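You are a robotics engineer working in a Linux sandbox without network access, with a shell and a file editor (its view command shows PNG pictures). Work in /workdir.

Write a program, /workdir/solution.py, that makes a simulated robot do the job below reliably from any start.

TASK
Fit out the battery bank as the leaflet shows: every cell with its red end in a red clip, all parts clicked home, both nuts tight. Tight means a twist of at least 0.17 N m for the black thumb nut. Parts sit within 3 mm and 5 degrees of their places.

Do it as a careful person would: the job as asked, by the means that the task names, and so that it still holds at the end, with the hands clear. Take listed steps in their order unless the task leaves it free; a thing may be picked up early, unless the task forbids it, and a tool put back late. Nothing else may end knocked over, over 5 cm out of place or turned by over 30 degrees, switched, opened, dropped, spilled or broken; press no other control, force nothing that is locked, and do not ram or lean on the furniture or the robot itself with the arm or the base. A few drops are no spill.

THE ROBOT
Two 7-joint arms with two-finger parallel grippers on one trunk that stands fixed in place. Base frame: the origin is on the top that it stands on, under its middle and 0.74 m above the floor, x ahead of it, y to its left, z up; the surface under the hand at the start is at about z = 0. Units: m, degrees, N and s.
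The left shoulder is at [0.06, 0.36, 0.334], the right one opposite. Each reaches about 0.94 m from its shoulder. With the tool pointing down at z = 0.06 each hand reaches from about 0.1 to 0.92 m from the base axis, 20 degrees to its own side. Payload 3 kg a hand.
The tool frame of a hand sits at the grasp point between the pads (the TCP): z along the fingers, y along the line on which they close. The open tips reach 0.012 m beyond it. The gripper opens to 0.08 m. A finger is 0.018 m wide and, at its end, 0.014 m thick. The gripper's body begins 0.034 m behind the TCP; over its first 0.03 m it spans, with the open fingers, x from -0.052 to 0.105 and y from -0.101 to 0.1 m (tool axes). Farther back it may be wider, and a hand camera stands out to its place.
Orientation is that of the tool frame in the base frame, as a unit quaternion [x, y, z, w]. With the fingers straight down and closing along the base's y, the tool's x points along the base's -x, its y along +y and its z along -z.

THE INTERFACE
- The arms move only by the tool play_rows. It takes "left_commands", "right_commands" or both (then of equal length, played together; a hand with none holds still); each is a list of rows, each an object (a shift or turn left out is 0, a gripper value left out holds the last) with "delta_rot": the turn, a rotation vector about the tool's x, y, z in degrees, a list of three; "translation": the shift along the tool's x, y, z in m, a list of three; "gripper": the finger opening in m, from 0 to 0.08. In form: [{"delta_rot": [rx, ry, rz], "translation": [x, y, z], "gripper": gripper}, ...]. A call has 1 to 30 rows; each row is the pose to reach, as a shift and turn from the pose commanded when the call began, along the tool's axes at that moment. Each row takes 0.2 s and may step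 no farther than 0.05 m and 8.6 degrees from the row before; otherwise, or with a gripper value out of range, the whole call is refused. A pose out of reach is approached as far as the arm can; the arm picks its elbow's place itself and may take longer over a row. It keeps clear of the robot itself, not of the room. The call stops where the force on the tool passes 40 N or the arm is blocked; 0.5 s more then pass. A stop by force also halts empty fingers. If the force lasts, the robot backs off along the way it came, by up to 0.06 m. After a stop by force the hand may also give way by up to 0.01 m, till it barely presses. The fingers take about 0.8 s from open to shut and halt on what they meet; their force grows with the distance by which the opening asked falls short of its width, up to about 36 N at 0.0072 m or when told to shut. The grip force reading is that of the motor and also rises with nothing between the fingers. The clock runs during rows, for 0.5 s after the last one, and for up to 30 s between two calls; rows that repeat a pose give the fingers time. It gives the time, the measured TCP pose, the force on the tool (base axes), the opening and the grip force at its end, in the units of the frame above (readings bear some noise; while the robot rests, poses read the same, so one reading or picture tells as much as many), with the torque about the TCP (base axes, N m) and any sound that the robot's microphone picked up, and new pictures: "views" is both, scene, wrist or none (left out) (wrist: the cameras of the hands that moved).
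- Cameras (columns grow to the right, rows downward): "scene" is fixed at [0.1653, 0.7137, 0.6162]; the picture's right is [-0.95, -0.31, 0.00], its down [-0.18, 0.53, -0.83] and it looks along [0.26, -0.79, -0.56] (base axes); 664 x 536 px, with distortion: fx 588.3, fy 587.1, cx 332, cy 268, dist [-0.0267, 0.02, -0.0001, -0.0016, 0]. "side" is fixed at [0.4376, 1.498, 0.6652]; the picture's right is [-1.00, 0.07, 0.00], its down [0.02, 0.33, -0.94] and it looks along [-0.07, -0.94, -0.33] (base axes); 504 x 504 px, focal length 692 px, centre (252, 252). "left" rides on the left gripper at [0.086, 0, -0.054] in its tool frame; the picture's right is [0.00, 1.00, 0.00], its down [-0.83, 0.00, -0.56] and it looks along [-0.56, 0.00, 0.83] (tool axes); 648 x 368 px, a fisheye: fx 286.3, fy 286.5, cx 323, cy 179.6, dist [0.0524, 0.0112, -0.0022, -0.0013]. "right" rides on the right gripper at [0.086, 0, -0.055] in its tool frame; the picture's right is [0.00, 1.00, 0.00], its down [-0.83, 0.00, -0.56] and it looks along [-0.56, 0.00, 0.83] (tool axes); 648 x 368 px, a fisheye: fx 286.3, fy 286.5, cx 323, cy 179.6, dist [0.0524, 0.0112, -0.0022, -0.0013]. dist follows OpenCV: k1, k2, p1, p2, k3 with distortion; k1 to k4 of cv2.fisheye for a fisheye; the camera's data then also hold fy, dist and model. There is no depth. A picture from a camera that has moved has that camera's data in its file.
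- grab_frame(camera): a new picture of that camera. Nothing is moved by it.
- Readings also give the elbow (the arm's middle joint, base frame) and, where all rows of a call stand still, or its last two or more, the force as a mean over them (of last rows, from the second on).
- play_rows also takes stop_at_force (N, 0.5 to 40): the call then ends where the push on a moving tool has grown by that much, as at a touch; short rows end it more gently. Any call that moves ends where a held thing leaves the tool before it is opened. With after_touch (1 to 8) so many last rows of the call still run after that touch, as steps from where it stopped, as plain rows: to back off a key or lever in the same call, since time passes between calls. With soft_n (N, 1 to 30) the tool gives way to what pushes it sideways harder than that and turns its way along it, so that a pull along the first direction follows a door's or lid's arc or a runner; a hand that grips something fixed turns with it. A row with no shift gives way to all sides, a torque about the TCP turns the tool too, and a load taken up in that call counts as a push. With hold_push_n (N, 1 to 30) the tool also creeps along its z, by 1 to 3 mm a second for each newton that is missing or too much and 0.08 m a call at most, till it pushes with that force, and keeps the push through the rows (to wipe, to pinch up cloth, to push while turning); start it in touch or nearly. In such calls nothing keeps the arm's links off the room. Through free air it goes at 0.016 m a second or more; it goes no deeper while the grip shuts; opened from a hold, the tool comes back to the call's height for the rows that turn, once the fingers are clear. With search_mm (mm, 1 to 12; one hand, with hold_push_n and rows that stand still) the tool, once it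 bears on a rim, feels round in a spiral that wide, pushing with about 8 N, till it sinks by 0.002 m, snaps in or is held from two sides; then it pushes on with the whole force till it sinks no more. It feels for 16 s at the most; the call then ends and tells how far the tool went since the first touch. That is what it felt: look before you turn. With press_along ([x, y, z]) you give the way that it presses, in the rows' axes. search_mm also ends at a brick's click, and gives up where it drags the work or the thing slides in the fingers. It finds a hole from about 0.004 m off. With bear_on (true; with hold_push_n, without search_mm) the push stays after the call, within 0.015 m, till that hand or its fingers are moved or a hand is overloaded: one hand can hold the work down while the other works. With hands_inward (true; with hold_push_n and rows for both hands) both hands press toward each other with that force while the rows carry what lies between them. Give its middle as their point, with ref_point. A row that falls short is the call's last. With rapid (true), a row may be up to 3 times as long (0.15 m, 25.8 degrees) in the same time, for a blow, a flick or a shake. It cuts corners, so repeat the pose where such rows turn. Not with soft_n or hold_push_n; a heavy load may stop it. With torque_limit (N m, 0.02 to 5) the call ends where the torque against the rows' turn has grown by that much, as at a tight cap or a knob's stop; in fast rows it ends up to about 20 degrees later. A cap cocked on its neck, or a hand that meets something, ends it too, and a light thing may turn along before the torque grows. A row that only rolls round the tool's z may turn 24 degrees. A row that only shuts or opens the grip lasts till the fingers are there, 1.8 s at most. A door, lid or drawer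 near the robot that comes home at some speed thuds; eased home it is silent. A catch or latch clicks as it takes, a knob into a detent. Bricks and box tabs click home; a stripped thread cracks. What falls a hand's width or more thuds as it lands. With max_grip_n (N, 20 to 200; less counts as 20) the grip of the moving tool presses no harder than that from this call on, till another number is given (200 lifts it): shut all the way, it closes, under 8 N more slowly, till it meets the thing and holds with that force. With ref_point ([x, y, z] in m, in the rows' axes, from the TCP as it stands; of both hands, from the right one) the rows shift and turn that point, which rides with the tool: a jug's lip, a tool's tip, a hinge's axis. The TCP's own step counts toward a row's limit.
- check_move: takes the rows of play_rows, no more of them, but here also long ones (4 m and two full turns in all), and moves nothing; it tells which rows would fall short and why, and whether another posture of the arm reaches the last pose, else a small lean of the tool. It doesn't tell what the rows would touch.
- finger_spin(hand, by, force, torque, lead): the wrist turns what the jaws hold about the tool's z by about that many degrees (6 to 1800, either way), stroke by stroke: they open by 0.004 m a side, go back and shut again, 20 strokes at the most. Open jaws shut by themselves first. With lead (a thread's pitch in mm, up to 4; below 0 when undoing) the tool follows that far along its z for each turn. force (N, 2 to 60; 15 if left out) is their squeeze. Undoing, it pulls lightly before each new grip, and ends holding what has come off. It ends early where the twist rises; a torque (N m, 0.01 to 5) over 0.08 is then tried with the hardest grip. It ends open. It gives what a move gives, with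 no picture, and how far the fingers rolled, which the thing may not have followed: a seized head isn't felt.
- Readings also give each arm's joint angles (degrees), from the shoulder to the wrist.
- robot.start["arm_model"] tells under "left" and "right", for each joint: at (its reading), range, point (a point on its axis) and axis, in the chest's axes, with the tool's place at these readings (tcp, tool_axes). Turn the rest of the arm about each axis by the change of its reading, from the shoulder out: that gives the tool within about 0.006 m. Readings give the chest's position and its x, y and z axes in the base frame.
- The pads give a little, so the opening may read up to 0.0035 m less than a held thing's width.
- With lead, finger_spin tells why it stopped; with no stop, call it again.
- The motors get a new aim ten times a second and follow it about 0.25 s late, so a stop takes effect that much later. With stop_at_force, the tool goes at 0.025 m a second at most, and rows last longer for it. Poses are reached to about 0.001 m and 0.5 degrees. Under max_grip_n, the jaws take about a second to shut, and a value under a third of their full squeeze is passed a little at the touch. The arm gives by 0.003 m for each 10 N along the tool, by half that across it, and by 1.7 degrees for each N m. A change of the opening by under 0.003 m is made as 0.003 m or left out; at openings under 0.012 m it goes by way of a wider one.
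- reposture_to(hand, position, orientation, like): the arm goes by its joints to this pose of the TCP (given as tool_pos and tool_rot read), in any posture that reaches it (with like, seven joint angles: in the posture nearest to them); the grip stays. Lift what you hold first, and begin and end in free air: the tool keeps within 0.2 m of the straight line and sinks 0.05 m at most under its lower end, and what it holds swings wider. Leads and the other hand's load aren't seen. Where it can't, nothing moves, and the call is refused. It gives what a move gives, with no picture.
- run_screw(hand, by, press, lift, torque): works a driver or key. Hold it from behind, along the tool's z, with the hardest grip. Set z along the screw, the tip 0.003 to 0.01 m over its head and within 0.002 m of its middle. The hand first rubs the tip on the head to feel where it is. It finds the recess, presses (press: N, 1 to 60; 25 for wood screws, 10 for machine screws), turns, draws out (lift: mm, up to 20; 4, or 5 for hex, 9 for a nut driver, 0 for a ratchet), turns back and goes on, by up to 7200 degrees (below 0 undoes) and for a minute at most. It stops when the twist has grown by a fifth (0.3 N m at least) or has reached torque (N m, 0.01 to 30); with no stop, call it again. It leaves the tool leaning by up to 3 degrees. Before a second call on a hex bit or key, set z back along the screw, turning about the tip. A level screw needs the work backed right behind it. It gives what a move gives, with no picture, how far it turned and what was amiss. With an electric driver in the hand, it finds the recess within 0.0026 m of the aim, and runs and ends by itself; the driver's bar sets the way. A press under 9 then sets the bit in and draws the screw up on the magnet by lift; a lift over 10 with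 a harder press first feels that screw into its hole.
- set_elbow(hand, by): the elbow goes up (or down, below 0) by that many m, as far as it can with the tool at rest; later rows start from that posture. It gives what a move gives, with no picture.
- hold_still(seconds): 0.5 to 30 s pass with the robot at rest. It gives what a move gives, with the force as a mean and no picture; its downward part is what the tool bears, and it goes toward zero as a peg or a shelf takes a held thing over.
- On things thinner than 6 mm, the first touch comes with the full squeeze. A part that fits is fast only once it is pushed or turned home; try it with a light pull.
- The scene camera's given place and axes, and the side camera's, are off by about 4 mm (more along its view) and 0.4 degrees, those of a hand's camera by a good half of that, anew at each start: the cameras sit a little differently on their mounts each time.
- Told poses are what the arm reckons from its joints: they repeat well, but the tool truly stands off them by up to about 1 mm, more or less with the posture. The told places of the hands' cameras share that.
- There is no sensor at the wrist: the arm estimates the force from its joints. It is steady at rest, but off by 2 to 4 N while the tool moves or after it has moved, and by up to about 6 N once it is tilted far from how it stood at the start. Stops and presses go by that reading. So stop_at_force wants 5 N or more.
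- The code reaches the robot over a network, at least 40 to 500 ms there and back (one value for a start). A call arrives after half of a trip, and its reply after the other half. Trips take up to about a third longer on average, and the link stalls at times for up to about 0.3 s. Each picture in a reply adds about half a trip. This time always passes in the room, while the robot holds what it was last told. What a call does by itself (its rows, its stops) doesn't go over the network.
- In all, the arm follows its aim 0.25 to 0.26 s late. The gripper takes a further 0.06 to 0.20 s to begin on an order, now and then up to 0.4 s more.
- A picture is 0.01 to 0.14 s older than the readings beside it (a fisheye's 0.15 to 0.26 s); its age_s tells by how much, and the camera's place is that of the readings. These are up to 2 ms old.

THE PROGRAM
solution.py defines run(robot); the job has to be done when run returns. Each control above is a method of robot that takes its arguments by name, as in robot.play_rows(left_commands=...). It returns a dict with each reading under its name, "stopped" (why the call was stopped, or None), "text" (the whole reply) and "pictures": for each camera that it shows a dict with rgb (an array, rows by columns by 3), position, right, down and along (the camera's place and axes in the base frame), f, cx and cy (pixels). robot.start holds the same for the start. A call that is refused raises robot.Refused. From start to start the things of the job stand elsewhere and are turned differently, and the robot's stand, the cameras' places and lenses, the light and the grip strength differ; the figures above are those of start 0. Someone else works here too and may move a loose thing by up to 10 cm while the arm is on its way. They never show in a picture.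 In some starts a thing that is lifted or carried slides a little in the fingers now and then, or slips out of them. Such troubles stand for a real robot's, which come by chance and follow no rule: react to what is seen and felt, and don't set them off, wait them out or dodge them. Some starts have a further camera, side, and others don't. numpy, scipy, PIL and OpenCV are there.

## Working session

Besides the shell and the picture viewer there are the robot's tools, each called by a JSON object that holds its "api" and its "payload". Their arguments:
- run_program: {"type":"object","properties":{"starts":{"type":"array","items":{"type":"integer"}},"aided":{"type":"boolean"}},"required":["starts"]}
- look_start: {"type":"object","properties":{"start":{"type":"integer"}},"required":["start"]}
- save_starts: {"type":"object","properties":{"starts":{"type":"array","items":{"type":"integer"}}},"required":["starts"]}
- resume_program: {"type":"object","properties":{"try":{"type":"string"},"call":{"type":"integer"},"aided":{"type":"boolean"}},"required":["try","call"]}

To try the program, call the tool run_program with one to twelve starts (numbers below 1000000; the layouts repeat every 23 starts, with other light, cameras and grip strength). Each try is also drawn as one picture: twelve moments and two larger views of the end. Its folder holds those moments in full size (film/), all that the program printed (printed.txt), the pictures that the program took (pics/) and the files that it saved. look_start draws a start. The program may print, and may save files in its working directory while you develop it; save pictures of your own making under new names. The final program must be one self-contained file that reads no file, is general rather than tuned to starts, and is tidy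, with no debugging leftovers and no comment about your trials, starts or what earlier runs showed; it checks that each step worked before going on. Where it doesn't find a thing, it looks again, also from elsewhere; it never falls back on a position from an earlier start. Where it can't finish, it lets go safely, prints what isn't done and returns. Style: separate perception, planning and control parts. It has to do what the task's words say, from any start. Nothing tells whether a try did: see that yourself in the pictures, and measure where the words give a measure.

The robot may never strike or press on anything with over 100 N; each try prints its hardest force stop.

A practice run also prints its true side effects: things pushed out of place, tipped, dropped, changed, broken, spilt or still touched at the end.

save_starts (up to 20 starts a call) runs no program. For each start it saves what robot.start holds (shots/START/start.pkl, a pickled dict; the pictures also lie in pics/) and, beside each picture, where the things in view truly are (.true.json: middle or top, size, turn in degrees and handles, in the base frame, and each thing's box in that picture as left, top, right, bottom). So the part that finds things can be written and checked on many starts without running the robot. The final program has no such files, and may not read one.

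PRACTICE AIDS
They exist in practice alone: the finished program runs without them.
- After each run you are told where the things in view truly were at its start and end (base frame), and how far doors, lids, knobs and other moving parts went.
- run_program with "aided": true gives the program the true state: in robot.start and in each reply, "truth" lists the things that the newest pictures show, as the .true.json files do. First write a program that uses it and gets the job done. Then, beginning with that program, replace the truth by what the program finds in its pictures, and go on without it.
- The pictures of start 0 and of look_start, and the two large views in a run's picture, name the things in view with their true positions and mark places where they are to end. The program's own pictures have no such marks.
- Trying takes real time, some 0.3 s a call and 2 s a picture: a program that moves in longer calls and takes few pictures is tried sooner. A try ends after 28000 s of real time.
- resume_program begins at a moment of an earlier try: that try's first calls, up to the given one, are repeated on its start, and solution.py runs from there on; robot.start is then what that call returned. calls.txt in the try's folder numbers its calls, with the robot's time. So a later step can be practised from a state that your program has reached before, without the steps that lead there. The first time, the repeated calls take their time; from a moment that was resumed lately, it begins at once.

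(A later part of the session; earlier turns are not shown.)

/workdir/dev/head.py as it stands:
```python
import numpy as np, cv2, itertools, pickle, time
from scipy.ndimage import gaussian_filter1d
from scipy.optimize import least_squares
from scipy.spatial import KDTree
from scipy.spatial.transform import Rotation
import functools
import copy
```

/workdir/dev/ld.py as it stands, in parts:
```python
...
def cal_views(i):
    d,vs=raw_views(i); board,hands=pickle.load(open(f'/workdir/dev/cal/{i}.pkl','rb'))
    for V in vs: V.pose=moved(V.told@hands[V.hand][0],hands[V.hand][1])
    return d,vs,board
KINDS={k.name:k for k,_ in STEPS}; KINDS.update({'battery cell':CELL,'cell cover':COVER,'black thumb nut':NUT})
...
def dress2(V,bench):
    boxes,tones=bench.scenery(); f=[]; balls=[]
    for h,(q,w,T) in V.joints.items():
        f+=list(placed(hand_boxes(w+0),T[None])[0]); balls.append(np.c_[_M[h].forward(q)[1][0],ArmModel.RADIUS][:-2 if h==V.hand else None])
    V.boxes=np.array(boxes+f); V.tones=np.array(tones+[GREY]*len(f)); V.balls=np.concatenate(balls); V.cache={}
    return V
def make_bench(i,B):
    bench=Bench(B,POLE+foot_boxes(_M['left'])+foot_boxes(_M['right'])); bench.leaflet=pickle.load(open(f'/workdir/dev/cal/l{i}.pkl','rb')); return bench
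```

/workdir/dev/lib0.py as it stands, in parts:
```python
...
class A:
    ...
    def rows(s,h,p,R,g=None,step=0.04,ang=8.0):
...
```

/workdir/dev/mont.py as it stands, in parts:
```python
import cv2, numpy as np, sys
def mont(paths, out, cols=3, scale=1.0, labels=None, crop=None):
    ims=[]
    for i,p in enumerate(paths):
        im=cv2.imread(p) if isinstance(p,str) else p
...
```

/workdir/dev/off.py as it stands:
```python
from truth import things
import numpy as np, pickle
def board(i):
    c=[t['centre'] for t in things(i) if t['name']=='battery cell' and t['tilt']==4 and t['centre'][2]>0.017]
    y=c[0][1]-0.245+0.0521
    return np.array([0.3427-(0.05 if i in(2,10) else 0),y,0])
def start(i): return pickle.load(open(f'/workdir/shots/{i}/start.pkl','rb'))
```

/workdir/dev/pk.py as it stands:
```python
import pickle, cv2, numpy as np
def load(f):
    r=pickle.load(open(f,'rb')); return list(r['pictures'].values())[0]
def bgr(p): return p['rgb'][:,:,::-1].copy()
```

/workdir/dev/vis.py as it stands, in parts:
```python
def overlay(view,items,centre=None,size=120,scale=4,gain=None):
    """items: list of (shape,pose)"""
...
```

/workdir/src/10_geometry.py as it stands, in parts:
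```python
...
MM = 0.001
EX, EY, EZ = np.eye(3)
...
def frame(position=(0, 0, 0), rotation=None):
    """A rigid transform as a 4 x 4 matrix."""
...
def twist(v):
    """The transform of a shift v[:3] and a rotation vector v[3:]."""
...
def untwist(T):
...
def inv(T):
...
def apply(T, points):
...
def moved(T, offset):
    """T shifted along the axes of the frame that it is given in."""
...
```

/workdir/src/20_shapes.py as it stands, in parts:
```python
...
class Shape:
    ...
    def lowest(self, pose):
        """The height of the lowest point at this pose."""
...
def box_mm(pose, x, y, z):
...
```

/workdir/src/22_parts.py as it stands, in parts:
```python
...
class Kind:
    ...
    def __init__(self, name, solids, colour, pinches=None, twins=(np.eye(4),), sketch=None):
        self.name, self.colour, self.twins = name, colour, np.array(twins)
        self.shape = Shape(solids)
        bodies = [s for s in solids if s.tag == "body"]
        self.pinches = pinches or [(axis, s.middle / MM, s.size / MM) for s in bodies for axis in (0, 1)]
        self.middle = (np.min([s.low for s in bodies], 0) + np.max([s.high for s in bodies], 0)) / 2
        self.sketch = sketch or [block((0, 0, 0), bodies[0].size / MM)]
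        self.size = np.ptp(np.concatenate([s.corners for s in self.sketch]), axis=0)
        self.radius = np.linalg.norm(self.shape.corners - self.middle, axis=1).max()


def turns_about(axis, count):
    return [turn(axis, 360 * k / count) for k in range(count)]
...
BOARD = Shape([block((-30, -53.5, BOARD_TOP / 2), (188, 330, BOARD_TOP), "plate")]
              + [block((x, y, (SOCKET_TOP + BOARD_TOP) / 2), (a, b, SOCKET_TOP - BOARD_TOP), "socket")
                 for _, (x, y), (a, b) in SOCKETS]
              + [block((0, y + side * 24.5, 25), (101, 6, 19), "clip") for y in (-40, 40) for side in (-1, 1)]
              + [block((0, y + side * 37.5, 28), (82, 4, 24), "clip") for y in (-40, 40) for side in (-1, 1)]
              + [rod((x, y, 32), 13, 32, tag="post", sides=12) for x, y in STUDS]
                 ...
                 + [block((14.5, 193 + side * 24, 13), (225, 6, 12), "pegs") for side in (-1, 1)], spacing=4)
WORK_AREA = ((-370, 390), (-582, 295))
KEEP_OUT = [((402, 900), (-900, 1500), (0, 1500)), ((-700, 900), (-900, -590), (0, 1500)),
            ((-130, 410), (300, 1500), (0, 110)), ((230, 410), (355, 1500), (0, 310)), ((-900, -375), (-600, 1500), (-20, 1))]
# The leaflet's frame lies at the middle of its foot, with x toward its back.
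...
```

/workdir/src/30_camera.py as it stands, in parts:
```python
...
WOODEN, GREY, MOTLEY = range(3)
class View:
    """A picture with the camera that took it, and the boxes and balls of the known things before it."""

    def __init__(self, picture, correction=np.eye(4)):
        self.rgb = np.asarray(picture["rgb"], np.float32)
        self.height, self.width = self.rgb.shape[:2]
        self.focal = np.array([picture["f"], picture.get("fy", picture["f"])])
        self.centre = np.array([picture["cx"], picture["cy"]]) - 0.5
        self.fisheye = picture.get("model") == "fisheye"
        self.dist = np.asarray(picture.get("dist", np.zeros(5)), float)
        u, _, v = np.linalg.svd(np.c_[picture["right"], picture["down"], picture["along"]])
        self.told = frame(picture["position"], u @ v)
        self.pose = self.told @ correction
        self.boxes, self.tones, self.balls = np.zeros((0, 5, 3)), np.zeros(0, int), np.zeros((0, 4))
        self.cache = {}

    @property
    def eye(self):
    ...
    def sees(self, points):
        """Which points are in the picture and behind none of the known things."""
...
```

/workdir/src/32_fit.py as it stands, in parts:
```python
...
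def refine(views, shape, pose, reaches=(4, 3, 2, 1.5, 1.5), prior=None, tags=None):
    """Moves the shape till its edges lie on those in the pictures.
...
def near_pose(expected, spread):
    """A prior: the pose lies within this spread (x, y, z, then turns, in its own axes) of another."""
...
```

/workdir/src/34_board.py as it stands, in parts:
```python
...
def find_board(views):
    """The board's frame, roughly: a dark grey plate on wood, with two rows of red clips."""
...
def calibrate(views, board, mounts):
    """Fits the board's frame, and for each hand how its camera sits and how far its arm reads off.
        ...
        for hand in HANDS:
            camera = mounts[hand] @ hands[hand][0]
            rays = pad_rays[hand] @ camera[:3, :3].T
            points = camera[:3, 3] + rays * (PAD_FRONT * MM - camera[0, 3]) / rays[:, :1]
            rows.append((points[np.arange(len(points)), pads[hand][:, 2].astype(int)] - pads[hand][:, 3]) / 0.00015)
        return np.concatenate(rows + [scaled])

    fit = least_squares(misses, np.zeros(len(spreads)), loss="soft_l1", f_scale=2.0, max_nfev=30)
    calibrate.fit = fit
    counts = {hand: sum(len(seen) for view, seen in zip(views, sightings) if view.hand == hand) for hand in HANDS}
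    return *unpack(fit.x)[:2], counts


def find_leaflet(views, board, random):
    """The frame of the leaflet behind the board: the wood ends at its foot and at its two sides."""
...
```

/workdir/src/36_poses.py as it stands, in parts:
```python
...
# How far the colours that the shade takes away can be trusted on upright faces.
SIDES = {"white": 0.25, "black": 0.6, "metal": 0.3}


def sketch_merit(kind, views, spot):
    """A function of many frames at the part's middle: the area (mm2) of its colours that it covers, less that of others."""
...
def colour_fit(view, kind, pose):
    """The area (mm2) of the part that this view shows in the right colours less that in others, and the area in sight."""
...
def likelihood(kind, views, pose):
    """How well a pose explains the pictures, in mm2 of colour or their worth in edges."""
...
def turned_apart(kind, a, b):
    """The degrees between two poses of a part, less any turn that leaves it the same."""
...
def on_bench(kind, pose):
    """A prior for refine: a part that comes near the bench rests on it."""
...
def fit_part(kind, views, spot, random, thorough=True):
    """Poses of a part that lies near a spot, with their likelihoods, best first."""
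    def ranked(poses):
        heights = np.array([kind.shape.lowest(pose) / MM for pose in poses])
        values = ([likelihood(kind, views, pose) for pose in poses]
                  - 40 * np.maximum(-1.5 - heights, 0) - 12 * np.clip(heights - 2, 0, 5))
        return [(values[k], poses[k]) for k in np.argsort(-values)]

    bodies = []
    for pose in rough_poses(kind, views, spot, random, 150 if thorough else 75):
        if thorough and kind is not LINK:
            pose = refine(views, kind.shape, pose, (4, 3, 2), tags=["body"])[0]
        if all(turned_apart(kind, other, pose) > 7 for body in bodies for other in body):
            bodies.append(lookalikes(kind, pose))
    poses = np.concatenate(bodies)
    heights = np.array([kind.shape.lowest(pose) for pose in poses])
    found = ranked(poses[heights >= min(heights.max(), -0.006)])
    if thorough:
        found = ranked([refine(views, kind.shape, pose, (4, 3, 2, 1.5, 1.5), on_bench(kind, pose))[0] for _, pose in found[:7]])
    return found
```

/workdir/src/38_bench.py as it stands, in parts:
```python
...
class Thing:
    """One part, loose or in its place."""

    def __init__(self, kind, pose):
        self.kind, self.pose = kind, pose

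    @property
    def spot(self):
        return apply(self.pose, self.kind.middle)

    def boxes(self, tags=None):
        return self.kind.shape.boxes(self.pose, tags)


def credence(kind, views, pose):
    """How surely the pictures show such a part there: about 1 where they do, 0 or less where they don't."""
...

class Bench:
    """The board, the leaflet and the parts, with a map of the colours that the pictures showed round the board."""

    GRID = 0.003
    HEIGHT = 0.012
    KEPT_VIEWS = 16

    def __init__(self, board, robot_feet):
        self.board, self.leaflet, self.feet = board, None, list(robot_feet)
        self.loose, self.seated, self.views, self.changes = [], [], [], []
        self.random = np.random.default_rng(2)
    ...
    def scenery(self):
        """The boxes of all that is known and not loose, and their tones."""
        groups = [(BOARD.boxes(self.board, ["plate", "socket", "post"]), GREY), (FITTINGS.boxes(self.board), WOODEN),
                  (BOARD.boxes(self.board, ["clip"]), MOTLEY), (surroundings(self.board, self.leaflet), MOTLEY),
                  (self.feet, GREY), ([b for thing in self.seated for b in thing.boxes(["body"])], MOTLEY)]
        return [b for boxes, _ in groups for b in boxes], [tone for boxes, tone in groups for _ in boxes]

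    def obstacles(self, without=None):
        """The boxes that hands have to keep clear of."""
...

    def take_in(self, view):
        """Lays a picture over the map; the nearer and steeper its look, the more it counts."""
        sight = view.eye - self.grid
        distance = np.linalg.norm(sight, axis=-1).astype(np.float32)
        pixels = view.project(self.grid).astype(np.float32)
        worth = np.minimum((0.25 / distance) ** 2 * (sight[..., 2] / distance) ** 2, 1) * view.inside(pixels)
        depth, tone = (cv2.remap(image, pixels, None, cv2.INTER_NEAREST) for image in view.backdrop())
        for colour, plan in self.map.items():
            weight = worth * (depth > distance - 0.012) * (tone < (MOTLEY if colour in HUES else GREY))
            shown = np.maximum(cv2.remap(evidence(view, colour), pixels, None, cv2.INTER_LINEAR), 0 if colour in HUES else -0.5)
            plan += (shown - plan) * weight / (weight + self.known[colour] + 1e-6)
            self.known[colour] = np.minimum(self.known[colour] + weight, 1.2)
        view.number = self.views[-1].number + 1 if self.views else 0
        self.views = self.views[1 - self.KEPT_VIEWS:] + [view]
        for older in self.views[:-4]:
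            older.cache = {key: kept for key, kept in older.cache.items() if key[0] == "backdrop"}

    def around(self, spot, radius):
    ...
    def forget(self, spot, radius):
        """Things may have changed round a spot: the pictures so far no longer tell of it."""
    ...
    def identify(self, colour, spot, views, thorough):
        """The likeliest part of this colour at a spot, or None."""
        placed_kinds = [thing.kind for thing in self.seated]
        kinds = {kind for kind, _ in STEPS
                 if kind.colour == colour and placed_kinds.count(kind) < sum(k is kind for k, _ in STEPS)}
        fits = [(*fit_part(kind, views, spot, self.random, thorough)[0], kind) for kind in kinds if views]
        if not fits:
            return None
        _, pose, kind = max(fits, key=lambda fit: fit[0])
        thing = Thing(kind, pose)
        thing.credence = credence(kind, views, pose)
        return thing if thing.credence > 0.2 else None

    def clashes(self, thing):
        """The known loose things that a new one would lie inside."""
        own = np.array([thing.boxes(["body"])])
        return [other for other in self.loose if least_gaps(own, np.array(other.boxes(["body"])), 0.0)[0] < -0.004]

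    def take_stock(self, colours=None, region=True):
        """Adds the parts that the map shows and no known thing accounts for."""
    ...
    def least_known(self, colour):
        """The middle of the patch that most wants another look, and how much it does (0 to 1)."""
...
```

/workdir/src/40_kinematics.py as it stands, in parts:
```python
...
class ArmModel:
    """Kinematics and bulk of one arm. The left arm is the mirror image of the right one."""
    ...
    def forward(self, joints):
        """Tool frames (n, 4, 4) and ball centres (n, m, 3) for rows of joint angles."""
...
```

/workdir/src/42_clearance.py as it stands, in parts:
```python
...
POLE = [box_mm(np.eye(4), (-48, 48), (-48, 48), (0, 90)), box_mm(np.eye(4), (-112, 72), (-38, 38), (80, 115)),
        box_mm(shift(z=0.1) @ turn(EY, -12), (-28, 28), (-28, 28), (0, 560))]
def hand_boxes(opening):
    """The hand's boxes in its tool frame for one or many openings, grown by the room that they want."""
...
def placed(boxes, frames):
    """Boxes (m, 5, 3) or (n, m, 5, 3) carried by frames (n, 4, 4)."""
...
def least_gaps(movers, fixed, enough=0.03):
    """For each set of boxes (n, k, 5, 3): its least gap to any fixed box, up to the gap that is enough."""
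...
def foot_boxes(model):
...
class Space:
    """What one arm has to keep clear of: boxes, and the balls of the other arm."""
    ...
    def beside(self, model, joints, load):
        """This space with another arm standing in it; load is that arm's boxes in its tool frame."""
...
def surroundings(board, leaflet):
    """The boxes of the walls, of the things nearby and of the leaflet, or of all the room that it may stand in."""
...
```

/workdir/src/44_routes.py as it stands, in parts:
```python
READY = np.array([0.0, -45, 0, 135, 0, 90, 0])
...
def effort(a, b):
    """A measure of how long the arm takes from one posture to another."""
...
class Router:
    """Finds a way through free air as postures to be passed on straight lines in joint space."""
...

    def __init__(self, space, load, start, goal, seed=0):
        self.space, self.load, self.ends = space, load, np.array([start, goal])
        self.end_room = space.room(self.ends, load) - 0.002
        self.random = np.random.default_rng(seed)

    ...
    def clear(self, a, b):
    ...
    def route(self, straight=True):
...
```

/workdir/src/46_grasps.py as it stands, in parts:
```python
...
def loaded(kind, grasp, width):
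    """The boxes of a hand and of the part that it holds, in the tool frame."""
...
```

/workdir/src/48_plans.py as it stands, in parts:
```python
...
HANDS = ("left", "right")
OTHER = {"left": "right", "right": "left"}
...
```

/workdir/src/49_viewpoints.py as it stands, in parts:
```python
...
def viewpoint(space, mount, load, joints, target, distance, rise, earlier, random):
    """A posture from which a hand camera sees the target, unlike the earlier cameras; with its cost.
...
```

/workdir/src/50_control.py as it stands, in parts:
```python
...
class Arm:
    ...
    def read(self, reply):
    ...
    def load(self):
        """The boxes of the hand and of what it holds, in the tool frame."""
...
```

```bash
cd /workdir
cd dev; cat > p3.py <<'E'
from ld import *
rng=np.random.default_rng(0); rows=[]
for i in map(int,sys.argv[1].split(',')):
    d,vs,B=cal_views(i); P=pickle.load(open(f'cal/p{i}.pkl','rb')); bench=make_bench(i,B)
    for n,T in P.items():
        k=KINDS[n]; use=[dress2(v,bench) for v in vs if v.tag==n]; c=apply(T,k.middle)
        for sub in ([0],[0,1],[1,2],[0,1,2]):
            if max(sub)>=len(use): continue
            u=[use[j] for j in sub]
            r=fit_part(k,u,c+[0.003,-0.003,0],rng); p=r[0][1]
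            rival=max([s for s,q in r if turned_apart(k,p,q)>15]+[0])
            rows.append((i,n,len(sub),r[0][0],r[0][0]-rival,turned_apart(k,p,T),np.linalg.norm(apply(p,k.middle)-c)*1000,credence(k,u,p),min(credence(k,[v],p) for v in u)))
        for v in use: v.cache={}
pickle.dump(rows,open('/tmp/p3_%s.pkl'%sys.argv[1][:1],'wb'))
E
export OMP_NUM_THREADS=1 OPENBLAS_NUM_THREADS=1; nohup python p3.py 0,1,2,3,4,5,6,7,8,9,10,11 >/tmp/a.txt 2>&1 &
nohup python p3.py 22,12,13,14,15,16,17,18,19,20,21 > /tmp/b.txt 2>&1 &
echo started
```

```text
started
```

```bash
cd /workdir; sleep 200; cat /tmp/a.txt /tmp/b.txt; ls /tmp/p3_*; cat > dev/p4.py <<'E'
import pickle,glob,numpy as np
R=[r for f in glob.glob('/tmp/p3_*.pkl') for r in pickle.load(open(f,'rb'))]
for n in (1,2,3):
    r=[x for x in R if x[2]==n]; bad=[x for x in r if x[5]>12]
    lead=np.array([x[4] for x in r]); good=[x for x in r if x[5]<=12]
    print(n,len(r),'bad',len(bad),'lead pct',np.percentile(lead,[5,10,25,50]).round(),'pos',np.percentile([x[6] for x in good],[50,90,99]).round(1),'ang',np.percentile([x[5] for x in good],[50,90,99]).round(1),'cred',np.percentile([x[8] for x in good],[0,1,5,50]).round(2))
    print('   ',sorted([(round(x[4]),x[0],x[1][:8]) for x in bad])[::-1][:14])
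E
python dev/p4.py
```

```text
/tmp/p3_0.pkl
/tmp/p3_2.pkl
1 207 bad 43 lead pct [ 15.  42. 213. 390.] pos [1.2 2.7 4.1] ang [1.6 4.3 9.9] cred [0.69 0.81 0.97 1.26]
    [(534, 1, 'green fu'), (482, 6, 'isolator'), (391, 0, 'volt met'), (379, 7, 'yellow f'), (358, 8, 'charging'), (322, 19, 'charging'), (269, 9, 'orange f'), (263, 14, 'orange f'), (251, 13, 'orange f'), (236, 16, 'yellow f'), (220, 17, 'yellow f'), (209, 7, 'black re'), (174, 22, 'blue fus'), (154, 16, 'charging')]
2 406 bad 12 lead pct [141. 191. 291. 494.] pos [0.5 1.6 3. ] ang [1.1 3.9 8.4] cred [-0.35  0.27  0.64  1.13]
    [(231, 7, 'black re'), (190, 14, 'volt met'), (151, 14, 'isolator'), (40, 6, 'charging'), (17, 17, 'purple r'), (16, 19, 'isolator'), (14, 4, 'yellow f'), (13, 11, 'yellow f'), (10, 14, 'black re'), (9, 21, 'green fu'), (-140, 4, 'yellow f'), (-608, 2, 'purple r')]
3 200 bad 2 lead pct [184. 224. 279. 485.] pos [0.  0.2 2.1] ang [0.  0.9 6.2] cred [-1.48 -0.19  0.37  1.01]
    [(507, 0, 'isolator'), (102, 8, 'charging')]
```

```bash
cd /workdir; cat >> dev/p4.py <<'E'
for x in R:
    if x[2]==3 and (x[5]>4 or x[6]>1.5 or x[8]<0.45): print(x[0],x[1],np.round(x[3:],1))
E
python dev/p4.py | tail -n +7
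```

```text
13 purple relay [ 8.517e+02  1.592e+02  5.000e-01  1.000e-01  1.000e+00 -4.000e-01]
14 black relay [5.274e+02 5.360e+01 2.200e+00 8.000e+00 5.000e-01 4.000e-01]
14 isolator link [ 6.288e+02  2.350e+02  8.900e+00  2.300e+00  8.000e-01 -2.000e-01]
16 blue fuse [6.457e+02 3.771e+02 1.000e-01 0.000e+00 7.000e-01 1.000e-01]
16 black relay [8.545e+02 1.805e+02 1.200e+00 9.000e-01 7.000e-01 4.000e-01]
17 purple relay [863.4  72.9   0.    0.    1.1   0. ]
21 green fuse [603.2 396.2   0.    0.    1.    0. ]
21 charging module [ 1.0401e+03  4.7470e+02  3.0000e-01  0.0000e+00  1.2000e+00 -1.0000e-01]
0 yellow fuse [8.742e+02 4.225e+02 1.200e+00 0.000e+00 1.000e+00 4.000e-01]
0 black relay [7.998e+02 1.462e+02 5.000e-01 2.000e-01 7.000e-01 2.000e-01]
0 isolator link [8.614e+02 5.069e+02 1.300e+01 1.700e+00 8.000e-01 8.000e-01]
1 yellow fuse [8.641e+02 6.159e+02 0.000e+00 0.000e+00 1.000e+00 3.000e-01]
2 purple relay [ 2.442e+02  1.841e+02  0.000e+00  0.000e+00  2.000e-01 -1.500e+00]
3 isolator link [6.823e+02 4.804e+02 8.800e+00 2.100e+00 8.000e-01 4.000e-01]
4 yellow fuse [790.4 637.3   0.    0.    0.9   0. ]
6 charging module [1.0068e+03 6.3350e+02 0.0000e+00 0.0000e+00 8.0000e-01 4.0000e-01]
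8 charging module [6.742e+02 1.019e+02 1.738e+02 1.100e+00 6.000e-01 4.000e-01]
8 isolator link [1.0675e+03 7.3280e+02 6.2000e+00 1.6000e+00 1.1000e+00 1.0000e+00]
```

```bash
cd /workdir/dev; cat > p5.py <<'E'
from ld import *
exec(open('vis.py').read())
rng=np.random.default_rng(0); ims=[];L=[]
for i,n in eval(sys.argv[1]):
    d,vs,B=cal_views(i); P=pickle.load(open(f'cal/p{i}.pkl','rb')); bench=make_bench(i,B); T=P[n]
    k=KINDS[n]; u=[dress2(v,bench) for v in vs if v.tag==n]; c=apply(T,k.middle)
    print(i,n,[(t['tilt'],t['yaw']) for t in d['truth'] if t['name']==n],'ref %.0f'%likelihood(k,u,T))
    for rep in range(3):
        r=fit_part(k,u,c+[0.003,-0.003,0],rng); p=r[0][1]
        print('   %.0f'%r[0][0],'%.1f'%turned_apart(k,p,T),'tilt %.1f'%np.degrees(np.arccos(p[2,2])),'low %.1f'%(k.shape.lowest(p)*1000),[round(credence(k,[v],p),2) for v in u],[round(colour_fit(v,k,p)[1]) for v in u])
    for v in u: ims.append(overlay(v,[(k.shape,p)],size=100,scale=2.6 if 0 else 3)); L.append(f'{i} {k.name[:9]}')
mont(ims,'/workdir/view/a.png',cols=6,labels=L,scale=0.85)
E
export OMP_NUM_THREADS=1 OPENBLAS_NUM_THREADS=1; python p5.py "[(0,'isolator link'),(3,'isolator link'),(14,'black relay'),(8,'charging module'),(2,'purple relay'),(13,'purple relay')]"
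```

```text
0 isolator link [(96, -162.0)] ref 1027
   904 11.6 tilt 85.7 low -0.5 [np.float64(0.94), np.float64(0.81), np.float64(0.9)] [947, 947, 877]
   1034 1.1 tilt 95.9 low -0.1 [np.float64(1.12), np.float64(0.98), np.float64(0.96)] [916, 938, 900]
   1017 2.0 tilt 95.1 low 0.2 [np.float64(1.09), np.float64(1.0), np.float64(0.91)] [917, 938, 899]
3 isolator link [(96, -170.0)] ref 678
   627 9.8 tilt 96.9 low -0.4 [np.float64(0.62), np.float64(1.06), np.float64(0.32)] [955, 889, 459]
   696 6.2 tilt 96.0 low -0.8 [np.float64(0.92), np.float64(0.84), np.float64(0.53)] [949, 889, 459]
   677 5.8 tilt 94.7 low -0.4 [np.float64(0.99), np.float64(0.73), np.float64(0.47)] [952, 885, 473]
14 black relay [(90, -12.0)] ref 1054
   1026 2.8 tilt 91.4 low -0.7 [np.float64(0.91), np.float64(0.9), np.float64(0.95)] [960, 925, 1147]
   1025 2.9 tilt 91.4 low -0.7 [np.float64(0.91), np.float64(0.9), np.float64(0.95)] [960, 926, 1147]
   1026 2.8 tilt 91.4 low -0.7 [np.float64(0.91), np.float64(0.9), np.float64(0.95)] [960, 925, 1147]
8 charging module [(40, 180.0)] ref 1452
   1459 0.6 tilt 40.5 low 1.1 [np.float64(1.31), np.float64(1.04), np.float64(1.23)] [1118, 1080, 1164]
   1408 1.8 tilt 40.9 low 0.7 [np.float64(1.28), np.float64(0.93), np.float64(1.27)] [1110, 1082, 1143]
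   1457 0.7 tilt 40.5 low 1.1 [np.float64(1.3), np.float64(1.04), np.float64(1.24)] [1119, 1080, 1161]
2 purple relay [(90, -172.0), (90, -162.0)] ref 244
   246 0.3 tilt 90.2 low -1.1 [np.float64(1.04), np.float64(1.17), np.float64(-1.48)] [1022, 1125, 1155]
   244 0.0 tilt 90.1 low -1.0 [np.float64(1.04), np.float64(1.17), np.float64(-1.48)] [1025, 1123, 1156]
   244 0.0 tilt 90.1 low -1.0 [np.float64(1.04), np.float64(1.17), np.float64(-1.48)] [1025, 1123, 1156]
13 purple relay [(90, 29.0)] ref 850
   852 0.5 tilt 91.6 low 0.3 [np.float64(1.32), np.float64(0.93), np.float64(-0.4)] [1089, 1065, 156]
   852 0.2 tilt 91.7 low 0.3 [np.float64(1.32), np.float64(0.94), np.float64(-0.43)] [1090, 1063, 154]
   852 0.5 tilt 91.7 low 0.3 [np.float64(1.32), np.float64(0.93), np.float64(-0.4)] [1089, 1065, 156]
```

View /workdir/view/a.png

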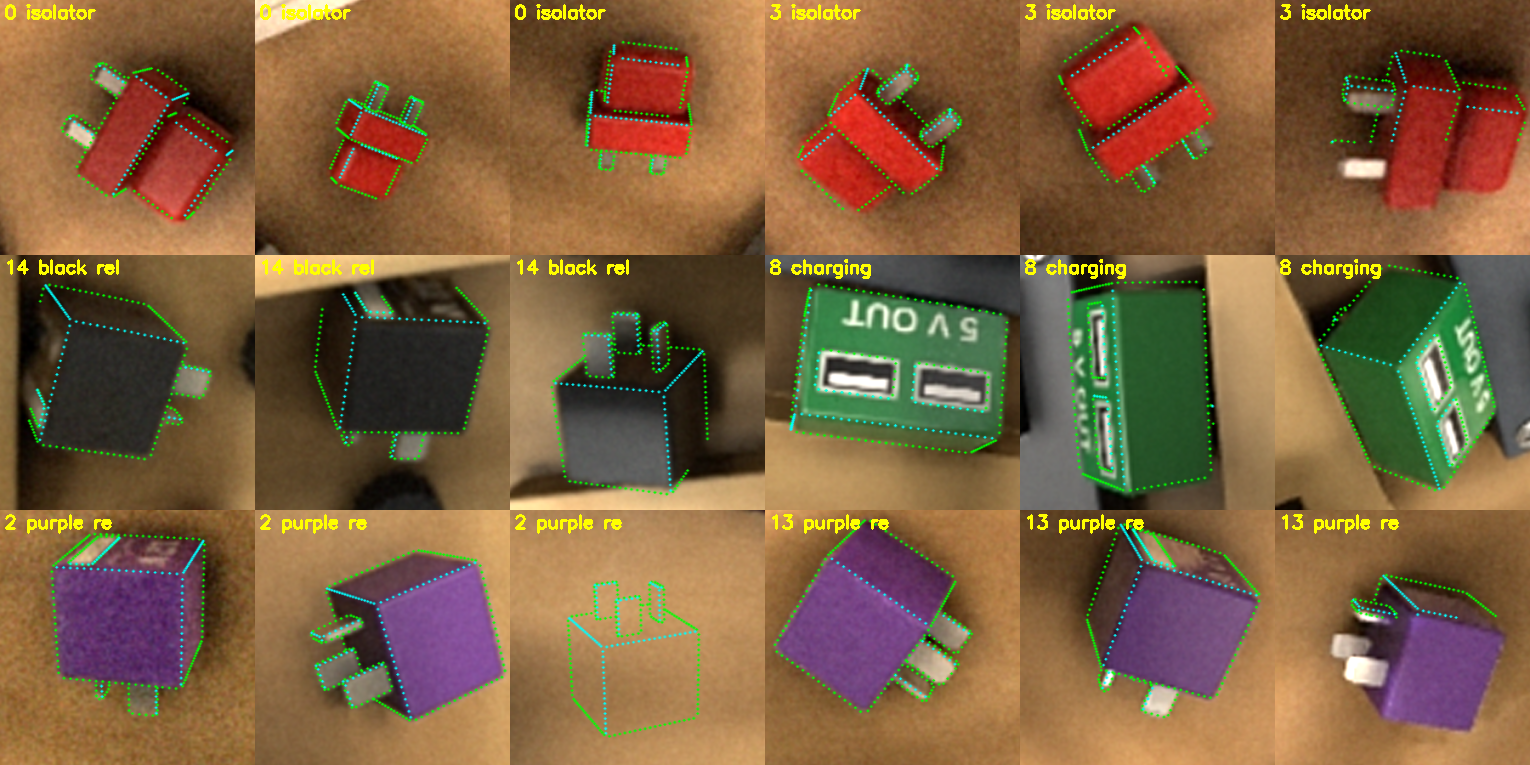

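```bash
cd /workdir; python - <<'E'
import re
p='src/36_poses.py'; s=open(p).read()
old=s[s.index("    if thorough:\n        found = ranked([refine("):]
new='''    if thorough:
        found = ranked([settled(pose) for _, pose in found[:7]])
        for _ in range(2):
            middle = frame(kind.middle)
            jolts = [middle @ twist(jolt) @ inv(middle) for jolt in random.normal(size=(4, 6)) * ([0.0012] * 3 + [0.08] * 3)]
            found = sorted(found + ranked([settled(found[0][1] @ jolt) for jolt in jolts]), key=lambda fit: -fit[0])
    return found


def about_tool(tool, grasp, spread):
    """A prior: the part lies within this spread (x, y, z, then turns, in the tool's axes) of how it was grasped."""
    back = inv(tool)
    return lambda pose: untwist(back @ pose @ grasp) / spread


def fit_held(kind, view, tool, grasp, random):
    """The pose of a part between the pads. It may have slid along them and turned about the line of closing."""
    expected = tool @ inv(grasp)
    pose = refine([view], kind.shape, expected, (3, 2, 1.5, 1.5), about_tool(tool, grasp, HELD_SPREAD))[0]
    return pose
'''
s=s.replace(old,new)
s=s.replace('''        return [(values[k], poses[k]) for k in np.argsort(-values)]

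''','''        return [(values[k], poses[k]) for k in np.argsort(-values)]

    def settled(pose):
        return refine(views, kind.shape, pose, (4, 3, 2, 1.5, 1.5), on_bench(kind, pose))[0]

''')
s=s.replace('''SIDES = {"white": 0.25, "black": 0.6, "metal": 0.3}
''','''SIDES = {"white": 0.25, "black": 0.6, "metal": 0.3}
# How far a part may lie from where it was grasped, in the tool's axes (m and radians).
HELD_SPREAD = np.array([0.0006, 0.0002, 0.0006, 0.006, 0.03, 0.006])
''')
open(p,'w').write(s)
p='src/34_board.py'; s=open(p).read()
s=s.replace("    calibrate.fit = fit\n","")
open(p,'w').write(s)
E
cd dev; export OMP_NUM_THREADS=1 OPENBLAS_NUM_THREADS=1; time python p5.py "[(0,'isolator link'),(3,'isolator link'),(14,'black relay'),(8,'isolator link'),(14,'isolator link')]" | sed 's/np.float64//g'
```

```text
0 isolator link [(96, -162.0)] ref 1027
   1027 0.3 tilt 96.8 low -0.1 [(1.12), (0.92), (0.97)] [915, 955, 899]
   1032 0.6 tilt 96.3 low -0.1 [(1.12), (0.95), (0.98)] [915, 929, 899]
   1028 0.7 tilt 97.2 low -0.2 [(1.14), (0.92), (0.95)] [916, 966, 899]
3 isolator link [(96, -170.0)] ref 678
   723 7.0 tilt 97.8 low -0.8 [(0.88), (0.91), (0.63)] [943, 891, 456]
   726 7.6 tilt 98.4 low -0.8 [(0.88), (0.92), (0.64)] [943, 890, 452]
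   715 7.0 tilt 97.9 low -0.7 [(0.9), (0.86), (0.63)] [944, 886, 459]
14 black relay [(90, -12.0)] ref 1054
   1027 2.9 tilt 91.4 low -0.7 [(0.91), (0.9), (0.96)] [960, 926, 1147]
   1044 2.1 tilt 90.4 low -0.2 [(0.92), (0.93), (0.97)] [961, 923, 1144]
   1028 2.8 tilt 91.3 low -0.6 [(0.91), (0.9), (0.96)] [960, 925, 1147]
8 isolator link [(96, -106.0)] ref 1055
   1094 5.7 tilt 94.7 low 1.9 [(1.0), (1.2), (1.08)] [902, 948, 848]
   1104 5.7 tilt 92.6 low 1.3 [(0.96), (1.19), (1.09)] [935, 937, 894]
   1091 3.9 tilt 94.3 low 1.9 [(1.03), (1.18), (1.05)] [924, 947, 846]
14 isolator link [(96, 40.0)] ref 947
   967 2.1 tilt 96.9 low 0.8 [(1.31), (1.22), (1.17)] [930, 190, 922]
   907 3.3 tilt 98.6 low 0.0 [(1.21), (1.22), (1.12)] [930, 185, 906]
   966 1.9 tilt 97.2 low 0.7 [(1.3), (1.21), (1.18)] [929, 191, 923]
real	0m17.071s
user	0m16.666s
sys	0m0.428s
```

```bash
cd /workdir; cat > src/50_control.py <<'E'


# ======================================================================================
# Control: one arm
# ======================================================================================

class Trouble(Exception):
    """A step did not go as it should."""


def as_list(values):
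    return [float(v) for v in values]


class Arm:
    """One arm with its hand and camera. Poses are in the frame that both arms share."""

    def __init__(self, robot, hand):
        self.robot, self.hand = robot, hand
        self.model = ArmModel(robot.start, hand)
        self.offset, self.correction = np.zeros(3), np.eye(4)
        self.part = self.hold = None
        self.sounds = ""
        self.read(robot.start)
        self.mount = inv(self.told) @ View(robot.start["pictures"][hand]).told

    def read(self, reply, aim=None):
        """Takes in a reply. The arm stands off the pose that it aims at only while it presses on something."""
        hand = self.hand
        self.told = frame(reply[hand + "_tool_pos"], Rotation.from_quat(reply[hand + "_tool_rot"]).as_matrix())
        self.joints, self.width = np.array(reply[hand + "_joint angles"]), reply[hand + "_width"]
        self.force, self.stopped = np.array(reply[hand + "_ft_force"]), reply.get("stopped")
        self.sounds += str(reply.get("heard") or "")
        self.aim = aim if aim is not None and not self.stopped and np.linalg.norm(self.force) > 5 else self.told
        return reply

    @property
    def pose(self):
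        return moved(self.told, self.offset)

    @property
    def load(self):
        """The boxes of the hand and of what it holds, in the tool frame."""
        return loaded(self.part, self.hold.grasp, self.width) if self.part else hand_boxes(self.width)

    def grips(self, width):
        """Whether the shut fingers are as far apart as a thing of this width keeps them."""
        return -0.004 < self.width - width < 0.002

    def hop(self, joints):
        """Goes to a posture by the joints; tells whether the robot took the order."""
        aim = moved(self.model.tool(joints), -self.offset)
        try:
            self.read(self.robot.reposture_to(hand=self.hand, position=as_list(aim[:3, 3]), like=as_list(joints),
                                              orientation=as_list(Rotation.from_matrix(aim[:3, :3]).as_quat())))
        except self.robot.Refused:
            return False
        return True

    def play(self, steps, opening=None, **options):
        """Plays rows given as twists from the present aim; tells why they were stopped, if they were."""
        rows = [{"translation": as_list(step[:3]), "delta_rot": as_list(np.degrees(step[3:]))} for step in steps]
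        if opening is not None:
            rows[0]["gripper"] = float(opening)
        aim = None if "hold_push_n" in options else self.aim @ twist(steps[-1])
        self.read(self.robot.play_rows(**{self.hand + "_commands": rows}, **options), aim)
        return self.stopped

    def line(self, *legs, **options):
        """Moves the tool along straight legs, each a pose and a speed (m/s); tells why it stopped short, if it did."""
        poses = [self.aim]
        for tool, speed in legs:
            start, step = poses[-1], untwist(inv(poses[-1]) @ moved(tool, -self.offset))
            count = int(max(np.linalg.norm(step[:3]) / (0.2 * speed), np.linalg.norm(step[3:]) / 0.07, 0.05) + 0.95)
            poses += [start @ twist(step * (k + 1) / count) for k in range(count)]
        for first in range(1, len(poses), 30):
            if self.play([untwist(inv(self.aim) @ pose) for pose in poses[first:first + 30]], **options):
                break
        return self.stopped

    def grip(self, opening):
        self.play([np.zeros(6)], opening)

    def feel_for_hole(self, reach, push):
        """Bears straight down and feels round in a spiral till what the hand holds sinks in."""
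        self.play([np.zeros(6)] * 3, hold_push_n=push, search_mm=reach / MM, press_along=as_list(-self.told[2, :3]))

    def spin(self, degrees, torque, pitch):
        """Turns what the jaws hold along a thread; returns how far the fingers rolled."""
        reply = self.robot.finger_spin(hand=self.hand, by=degrees, force=15, torque=torque, lead=np.sign(degrees) * pitch / MM)
        return self.read(reply).get("fingers rolled", 0)

    def look(self):
        picture = self.read(self.robot.grab_frame(camera=self.hand), self.aim)["pictures"][self.hand]
        view = View(picture, self.hand)
        view.place(self.correction, self.offset)
        return view
E
cat > src/52_crew.py <<'E'


# ======================================================================================
# Control: both arms over the bench
# ======================================================================================

class Crew:
    """Moves the two arms, one at a time, clear of each other and of what stands on the bench."""

    def __init__(self, robot):
        self.arms = {hand: Arm(robot, hand) for hand in HANDS}
        self.models = {hand: arm.model for hand, arm in self.arms.items()}
        self.feet = POLE + [b for model in self.models.values() for b in foot_boxes(model)]
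        self.bench = None
        self.random = np.random.default_rng(1)

    def other(self, arm):
        return self.arms[OTHER[arm.hand]]

    def space(self, arm, other_joints=None):
        """The room for free moves; they pass over the height of any loose part, seen or not."""
        other, bench = self.other(arm), self.bench
        boxes = bench.obstacles() + [box_mm(bench.board, *WORK_AREA, (0, TALLEST_PART))] if bench else []
        return Space(arm.model, boxes).beside(other.model, other.joints if other_joints is None else other_joints, other.load)

    def travel(self, arm, goal):
        """Takes an arm through free air to a posture."""
        space = self.space(arm)
        for attempt in range(8):
            router = Router(space, arm.load, arm.joints, goal, self.random)
            hops = router.route(straight=attempt < 2)
            if hops is None and attempt > 0:
                break
            for hop in hops or ():
                if not router.clear(arm.joints, hop) or not arm.hop(hop):
                    break
                if arm.stopped:
                    raise Trouble(f"the {arm.hand} arm was stopped on its way: {arm.stopped}")
                if hop is hops[-1]:
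                    return
        raise Trouble(f"the {arm.hand} arm has no way to where it is needed")

    def park(self, arm):
        if np.abs(arm.joints - READY)[:6].max() > 4:
            self.travel(arm, np.r_[READY[:6], np.clip(arm.joints[6], -45, 45)])

    def look_at(self, target, distance, rise, earlier=(), hands=HANDS):
        """Takes a picture of a spot from a new side, with whichever hand gets there best."""
        for _ in range(3):
            options = []
            for arm in (self.arms[hand] for hand in hands):
                cost, posture = viewpoint(self.space(arm, READY), arm.mount, arm.load, arm.joints, target, distance, rise,
                                          [view.pose for view in earlier], self.random)
                if posture is not None:
                    options.append((cost + 0.45 * effort(np.r_[self.other(arm).joints[:6], 0], READY), posture, arm))
            if options:
                _, posture, arm = min(options, key=lambda option: option[0])
                with contextlib.suppress(Trouble):
                    self.park(self.other(arm))
                    self.travel(arm, posture)
                    return self.look(arm)
        return None

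    def look(self, arm):
        """A picture from where the hand is, with what is known to stand in its way."""
        view = arm.look()
        view.hands = [b for a in self.arms.values() for b in placed(hand_boxes(a.width), a.pose[None])[0]]
        view.balls = np.concatenate([np.c_[a.model.forward(a.joints)[1][0], ArmModel.RADIUS][ArmModel.LINK < (7 if a is arm else 8)]
                                     for a in self.arms.values()])
        if self.bench:
            self.bench.furnish(view)
        return view
E
cat > src/54_finding.py <<'E'


# ======================================================================================
# Control: looking for things
# ======================================================================================

class Finder:
    """Takes the hand cameras to where the bench wants looking at."""

    LOOKOUT = np.array([18.0, -33, 0, 126, 0, 121, 10])
    # Spots round the board (its frame, mm) from over which the whole bench is seen.
    SURVEY = [(-170, 150), (170, 130), (-190, -150), (160, -180), (-120, -440), (170, -440)]

    def __init__(self, crew):
        self.crew = crew

    @property
    def bench(self):
        return self.crew.bench

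    def look_at(self, spot, distance, rise, earlier=(), hands=HANDS):
        """A list of one picture of the bench round a spot, or an empty one if no camera gets there."""
        view = self.crew.look_at(np.r_[spot[:2], max(spot[2] + 0.022, 0.045)], distance, rise, earlier, hands)
        return [view] if view else []

    def take_bearings(self):
        """Finds the board and the leaflet, learns how the cameras sit, and takes stock of the parts."""
        crew, views = self.crew, []
        for arm in crew.arms.values():
            crew.park(arm)
        for swing in (0, 25, -35, 0):
            for arm in crew.arms.values():
                if swing:
                    crew.park(crew.other(arm))
                crew.travel(arm, self.LOOKOUT + swing * np.eye(7)[0])
                views.append(crew.look(arm))
            board = find_board(views)
            if board is not None and self.calibrate_on(board, views):
                break
        else:
            raise Trouble("the board is nowhere to be seen")
        self.bench.spot_leaflet(views)
        for x, y in self.SURVEY:
            views += self.look_at(apply(self.bench.board, (x * MM, y * MM, 0)), 0.27, 78)
        self.bench.spot_leaflet(views)
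        for view in views:
            self.bench.take_in(view)
        self.bench.take_stock()

    def calibrate_on(self, board, views):
        """Adds pictures of the board's marks to the views and sets both arms right by them; tells whether that worked."""
        crew = self.crew
        crew.bench, close = Bench(board, crew.feet), []
        for hand in HANDS:
            own = []
            for distance, rise in ((0.26, 75), (0.17, 62), (0.17, 62), (0.17, 62)):
                own += self.look_at(board[:3, 3], distance, rise, own, (hand,))
            close += own
        board, hands, counts = calibrate(views + close, board, {hand: arm.mount for hand, arm in crew.arms.items()})
        views += close
        if min(counts.values()) < 12:
            return False
        self.bench.board = board
        for hand, arm in crew.arms.items():
            arm.correction, arm.offset = hands[hand]
        for view in views:
            view.place(*hands[view.hand])
        return True

    def inspect(self, thing):
        """Looks at a loose thing from close by till it is plain how it lies; returns it as now known, or None."""
        bench, views, found = self.bench, [], None
        for count in range(1, 6):
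            for view in self.look_at(thing.spot, 0.13, 55, views):
                bench.take_in(view)
                views.append(view)
                if count > 1 and not shows(view, found or thing):
                    views, found = [view], None
            if views and (count >= thing.kind.looks or count == 1):
                found = bench.identify(thing.kind.colour, (found or thing).spot, views[-3:], True)
                if not found or (len(views) >= found.kind.looks and found.lead > 100):
                    break
        bench.loose.remove(thing)
        if not found:
            self.look_round(thing.spot)
            return None
        bench.loose = [other for other in bench.loose if other not in bench.clashes(found)] + [found]
        bench.review(found, views[-3:])
        return found

    def look_round(self, spot):
        """Takes stock anew round a spot where things have changed."""
        bench, views = self.bench, []
        bench.forget(spot, 0.13)
        for _ in range(2):
            for view in self.look_at(spot, 0.24, 76, views):
                bench.take_in(view)
                views.append(view)
        bench.take_stock(region=bench.around(spot, 0.16))

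    def find(self, kind):
        """A loose part of this kind, seen from close by."""
        bench, sweeps = self.bench, 0
        for _ in range(60):
            likely = [thing for thing in bench.loose
                      if thing.kind is kind or (thing.kind.colour == kind.colour and not thing.inspected)]
            if likely:
                thing = self.inspect(max(likely, key=lambda t: (t.kind is kind, t.credence)))
                if thing and thing.kind is kind:
                    return thing
                continue
            spot, want = bench.least_known(kind.colour)
            if want < 0.08:
                if sweeps == 2:
                    break
                sweeps += 1
                bench.forget(spot, np.inf)
            for view in self.look_at(spot, 0.24 - 0.03 * sweeps, 76 - 12 * sweeps):
                bench.take_in(view)
            bench.take_stock([kind.colour])
        raise Trouble(f"no {kind.name} is to be found")
E
python - <<'E'
p='src/30_camera.py'; s=open(p).read()
s=s.replace('''    def __init__(self, picture, correction=np.eye(4)):
''','''    def __init__(self, picture, hand=None):
        self.hand = hand
''')
s=s.replace('''        self.told = frame(picture["position"], u @ v)
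        self.pose = self.told @ correction
        self.boxes, self.tones, self.balls = np.zeros((0, 5, 3)), np.zeros(0, int), np.zeros((0, 4))
        self.cache = {}
''','''        self.pose = self.told = frame(picture["position"], u @ v)
        self.hands, self.balls = [], np.zeros((0, 4))
        self.boxes, self.tones = np.zeros((0, 5, 3)), np.zeros(0, int)
        self.cache = {}

    def place(self, correction, offset):
        """Puts the camera where it truly is, given how it sits on its mount and how far its arm reads off."""
        self.pose = moved(self.told @ correction, offset)
''')
open(p,'w').write(s)

p='src/44_routes.py'; s=open(p).read()
s=s.replace("start, goal, seed=0):","start, goal, random):").replace("self.random = np.random.default_rng(seed)","self.random = random")
open(p,'w').write(s)

p='src/22_parts.py'; s=open(p).read()
s=s.replace('''        self.radius = np.linalg.norm(self.shape.corners - self.middle, axis=1).max()
''','''        self.radius = np.linalg.norm(self.shape.corners - self.middle, axis=1).max()
        self.pinned = any(s.tag == "pin" for s in solids)
        self.looks = 3 if self.pinned else 1
''')
s=s.replace("WORK_AREA = ((-370, 390), (-582, 295))\n","WORK_AREA = ((-370, 390), (-582, 295))\nTALLEST_PART = 36\n")
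open(p,'w').write(s)

p='src/38_bench.py'; s=open(p).read()
s=s.replace('''    """One part, loose or in its place."""

    def __init__(self, kind, pose):
        self.kind, self.pose = kind, pose
''','''    """One part, loose or in its place. Its lead is how much likelier its pose is than any quite different one."""

    def __init__(self, kind, pose, credence=1.0, lead=0.0, inspected=False):
        self.kind, self.pose, self.credence, self.lead, self.inspected = kind, pose, credence, lead, inspected
''')
s=s.replace('''

class Bench:''','''

def shows(view, thing):
    """False if this picture would have to show the thing about where it is thought to be, and doesn't."""
    pose = refine([view], thing.kind.shape, thing.pose, (6, 4, 3), near_pose(thing.pose, [0.003] * 3 + [0.1] * 3))[0]
    fit, area = colour_fit(view, thing.kind, pose)
    return area < 200 or fit > 0 or credence(thing.kind, [view], pose) > 0.1


class Bench:''')
s=s.replace('''                  (BOARD.boxes(self.board, ["clip"]), MOTLEY), (surroundings(self.board, self.leaflet), MOTLEY),
''','''                  (BOARD.boxes(self.board, ["clip"]), MOTLEY),
                  (surroundings(self.board, self.leaflet)[:-1 if self.leaflet is None else None], MOTLEY),
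''')
s=s.replace('''    def take_in(self, view):
        """Lays a picture over the map; the nearer and steeper its look, the more it counts."""
''','''    def furnish(self, view):
        """Tells a view which known things are before it."""
        boxes, tones = self.scenery()
        view.boxes, view.tones = np.array(boxes + view.hands), np.array(tones + [GREY] * len(view.hands))
        view.cache.pop(("backdrop",), None)

    def spot_leaflet(self, views):
        self.leaflet = None
        for view in views:
            self.furnish(view)
        self.leaflet = find_leaflet(views, self.board, self.random)

    def take_in(self, view):
        """Lays a picture over the map; the nearer and steeper its look, the more it counts."""
        self.furnish(view)
''')
old=s[s.index("        fits = [(*fit_part("):s.index("    def clashes(self")]
new='''        fits = [(*fit, kind) for kind in sorted(kinds, key=lambda kind: kind.name) if views
                for fit in fit_part(kind, views, spot, self.random, thorough)]
        if not fits:
            return None
        best, pose, kind = max(fits, key=lambda fit: fit[0])
        rivals = [value for value, other, k in fits if k is not kind or turned_apart(kind, pose, other) > 20]
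        thing = Thing(kind, pose, credence(kind, views, pose), best - max(rivals + [0]), thorough)
        return thing if thing.credence > 0.2 else None

    def review(self, thing, views):
        """Puts right what is known of a thing's neighbours, from close pictures of it."""
        own = np.array([thing.boxes()])
        for other in [other for other in self.loose if other is not thing]:
            seen = [view for view in views if view.sees(other.spot[None] + EZ * 0.008)[0]]
            if seen and least_gaps(own, np.array(other.boxes()), 0.05)[0] < 0.035:
                if other.inspected and shows(seen[-1], other):
                    continue
                self.loose.remove(other)
                other = self.identify(other.kind.colour, other.spot, seen, True)
                if other and not self.clashes(other):
                    self.loose.append(other)
        self.take_stock(region=self.around(thing.spot, thing.kind.radius + 0.06))

'''
s=s.replace(old,new)
open(p,'w').write(s)
E
echo "import contextlib" >> dev/head.py; grep -n "self.grid = " -B3 -A3 src/38_bench.py
```

```text
42-        self.loose, self.seated, self.views, self.changes = [], [], [], []
43-        self.random = np.random.default_rng(2)
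44-        xs, ys = (np.arange(low, high, self.GRID / MM) * MM for low, high in WORK_AREA)
45:        self.grid = apply(board, np.stack(np.broadcast_arrays(xs[:, None], ys[None, :], self.HEIGHT), -1))
46-        self.map = {kind.colour: np.zeros(self.grid.shape[:2], np.float32) for kind, _ in STEPS}
47-        self.known = {colour: np.zeros_like(plan) for colour, plan in self.map.items()}
48-        self.interest = np.ones(self.grid.shape[:2])
```

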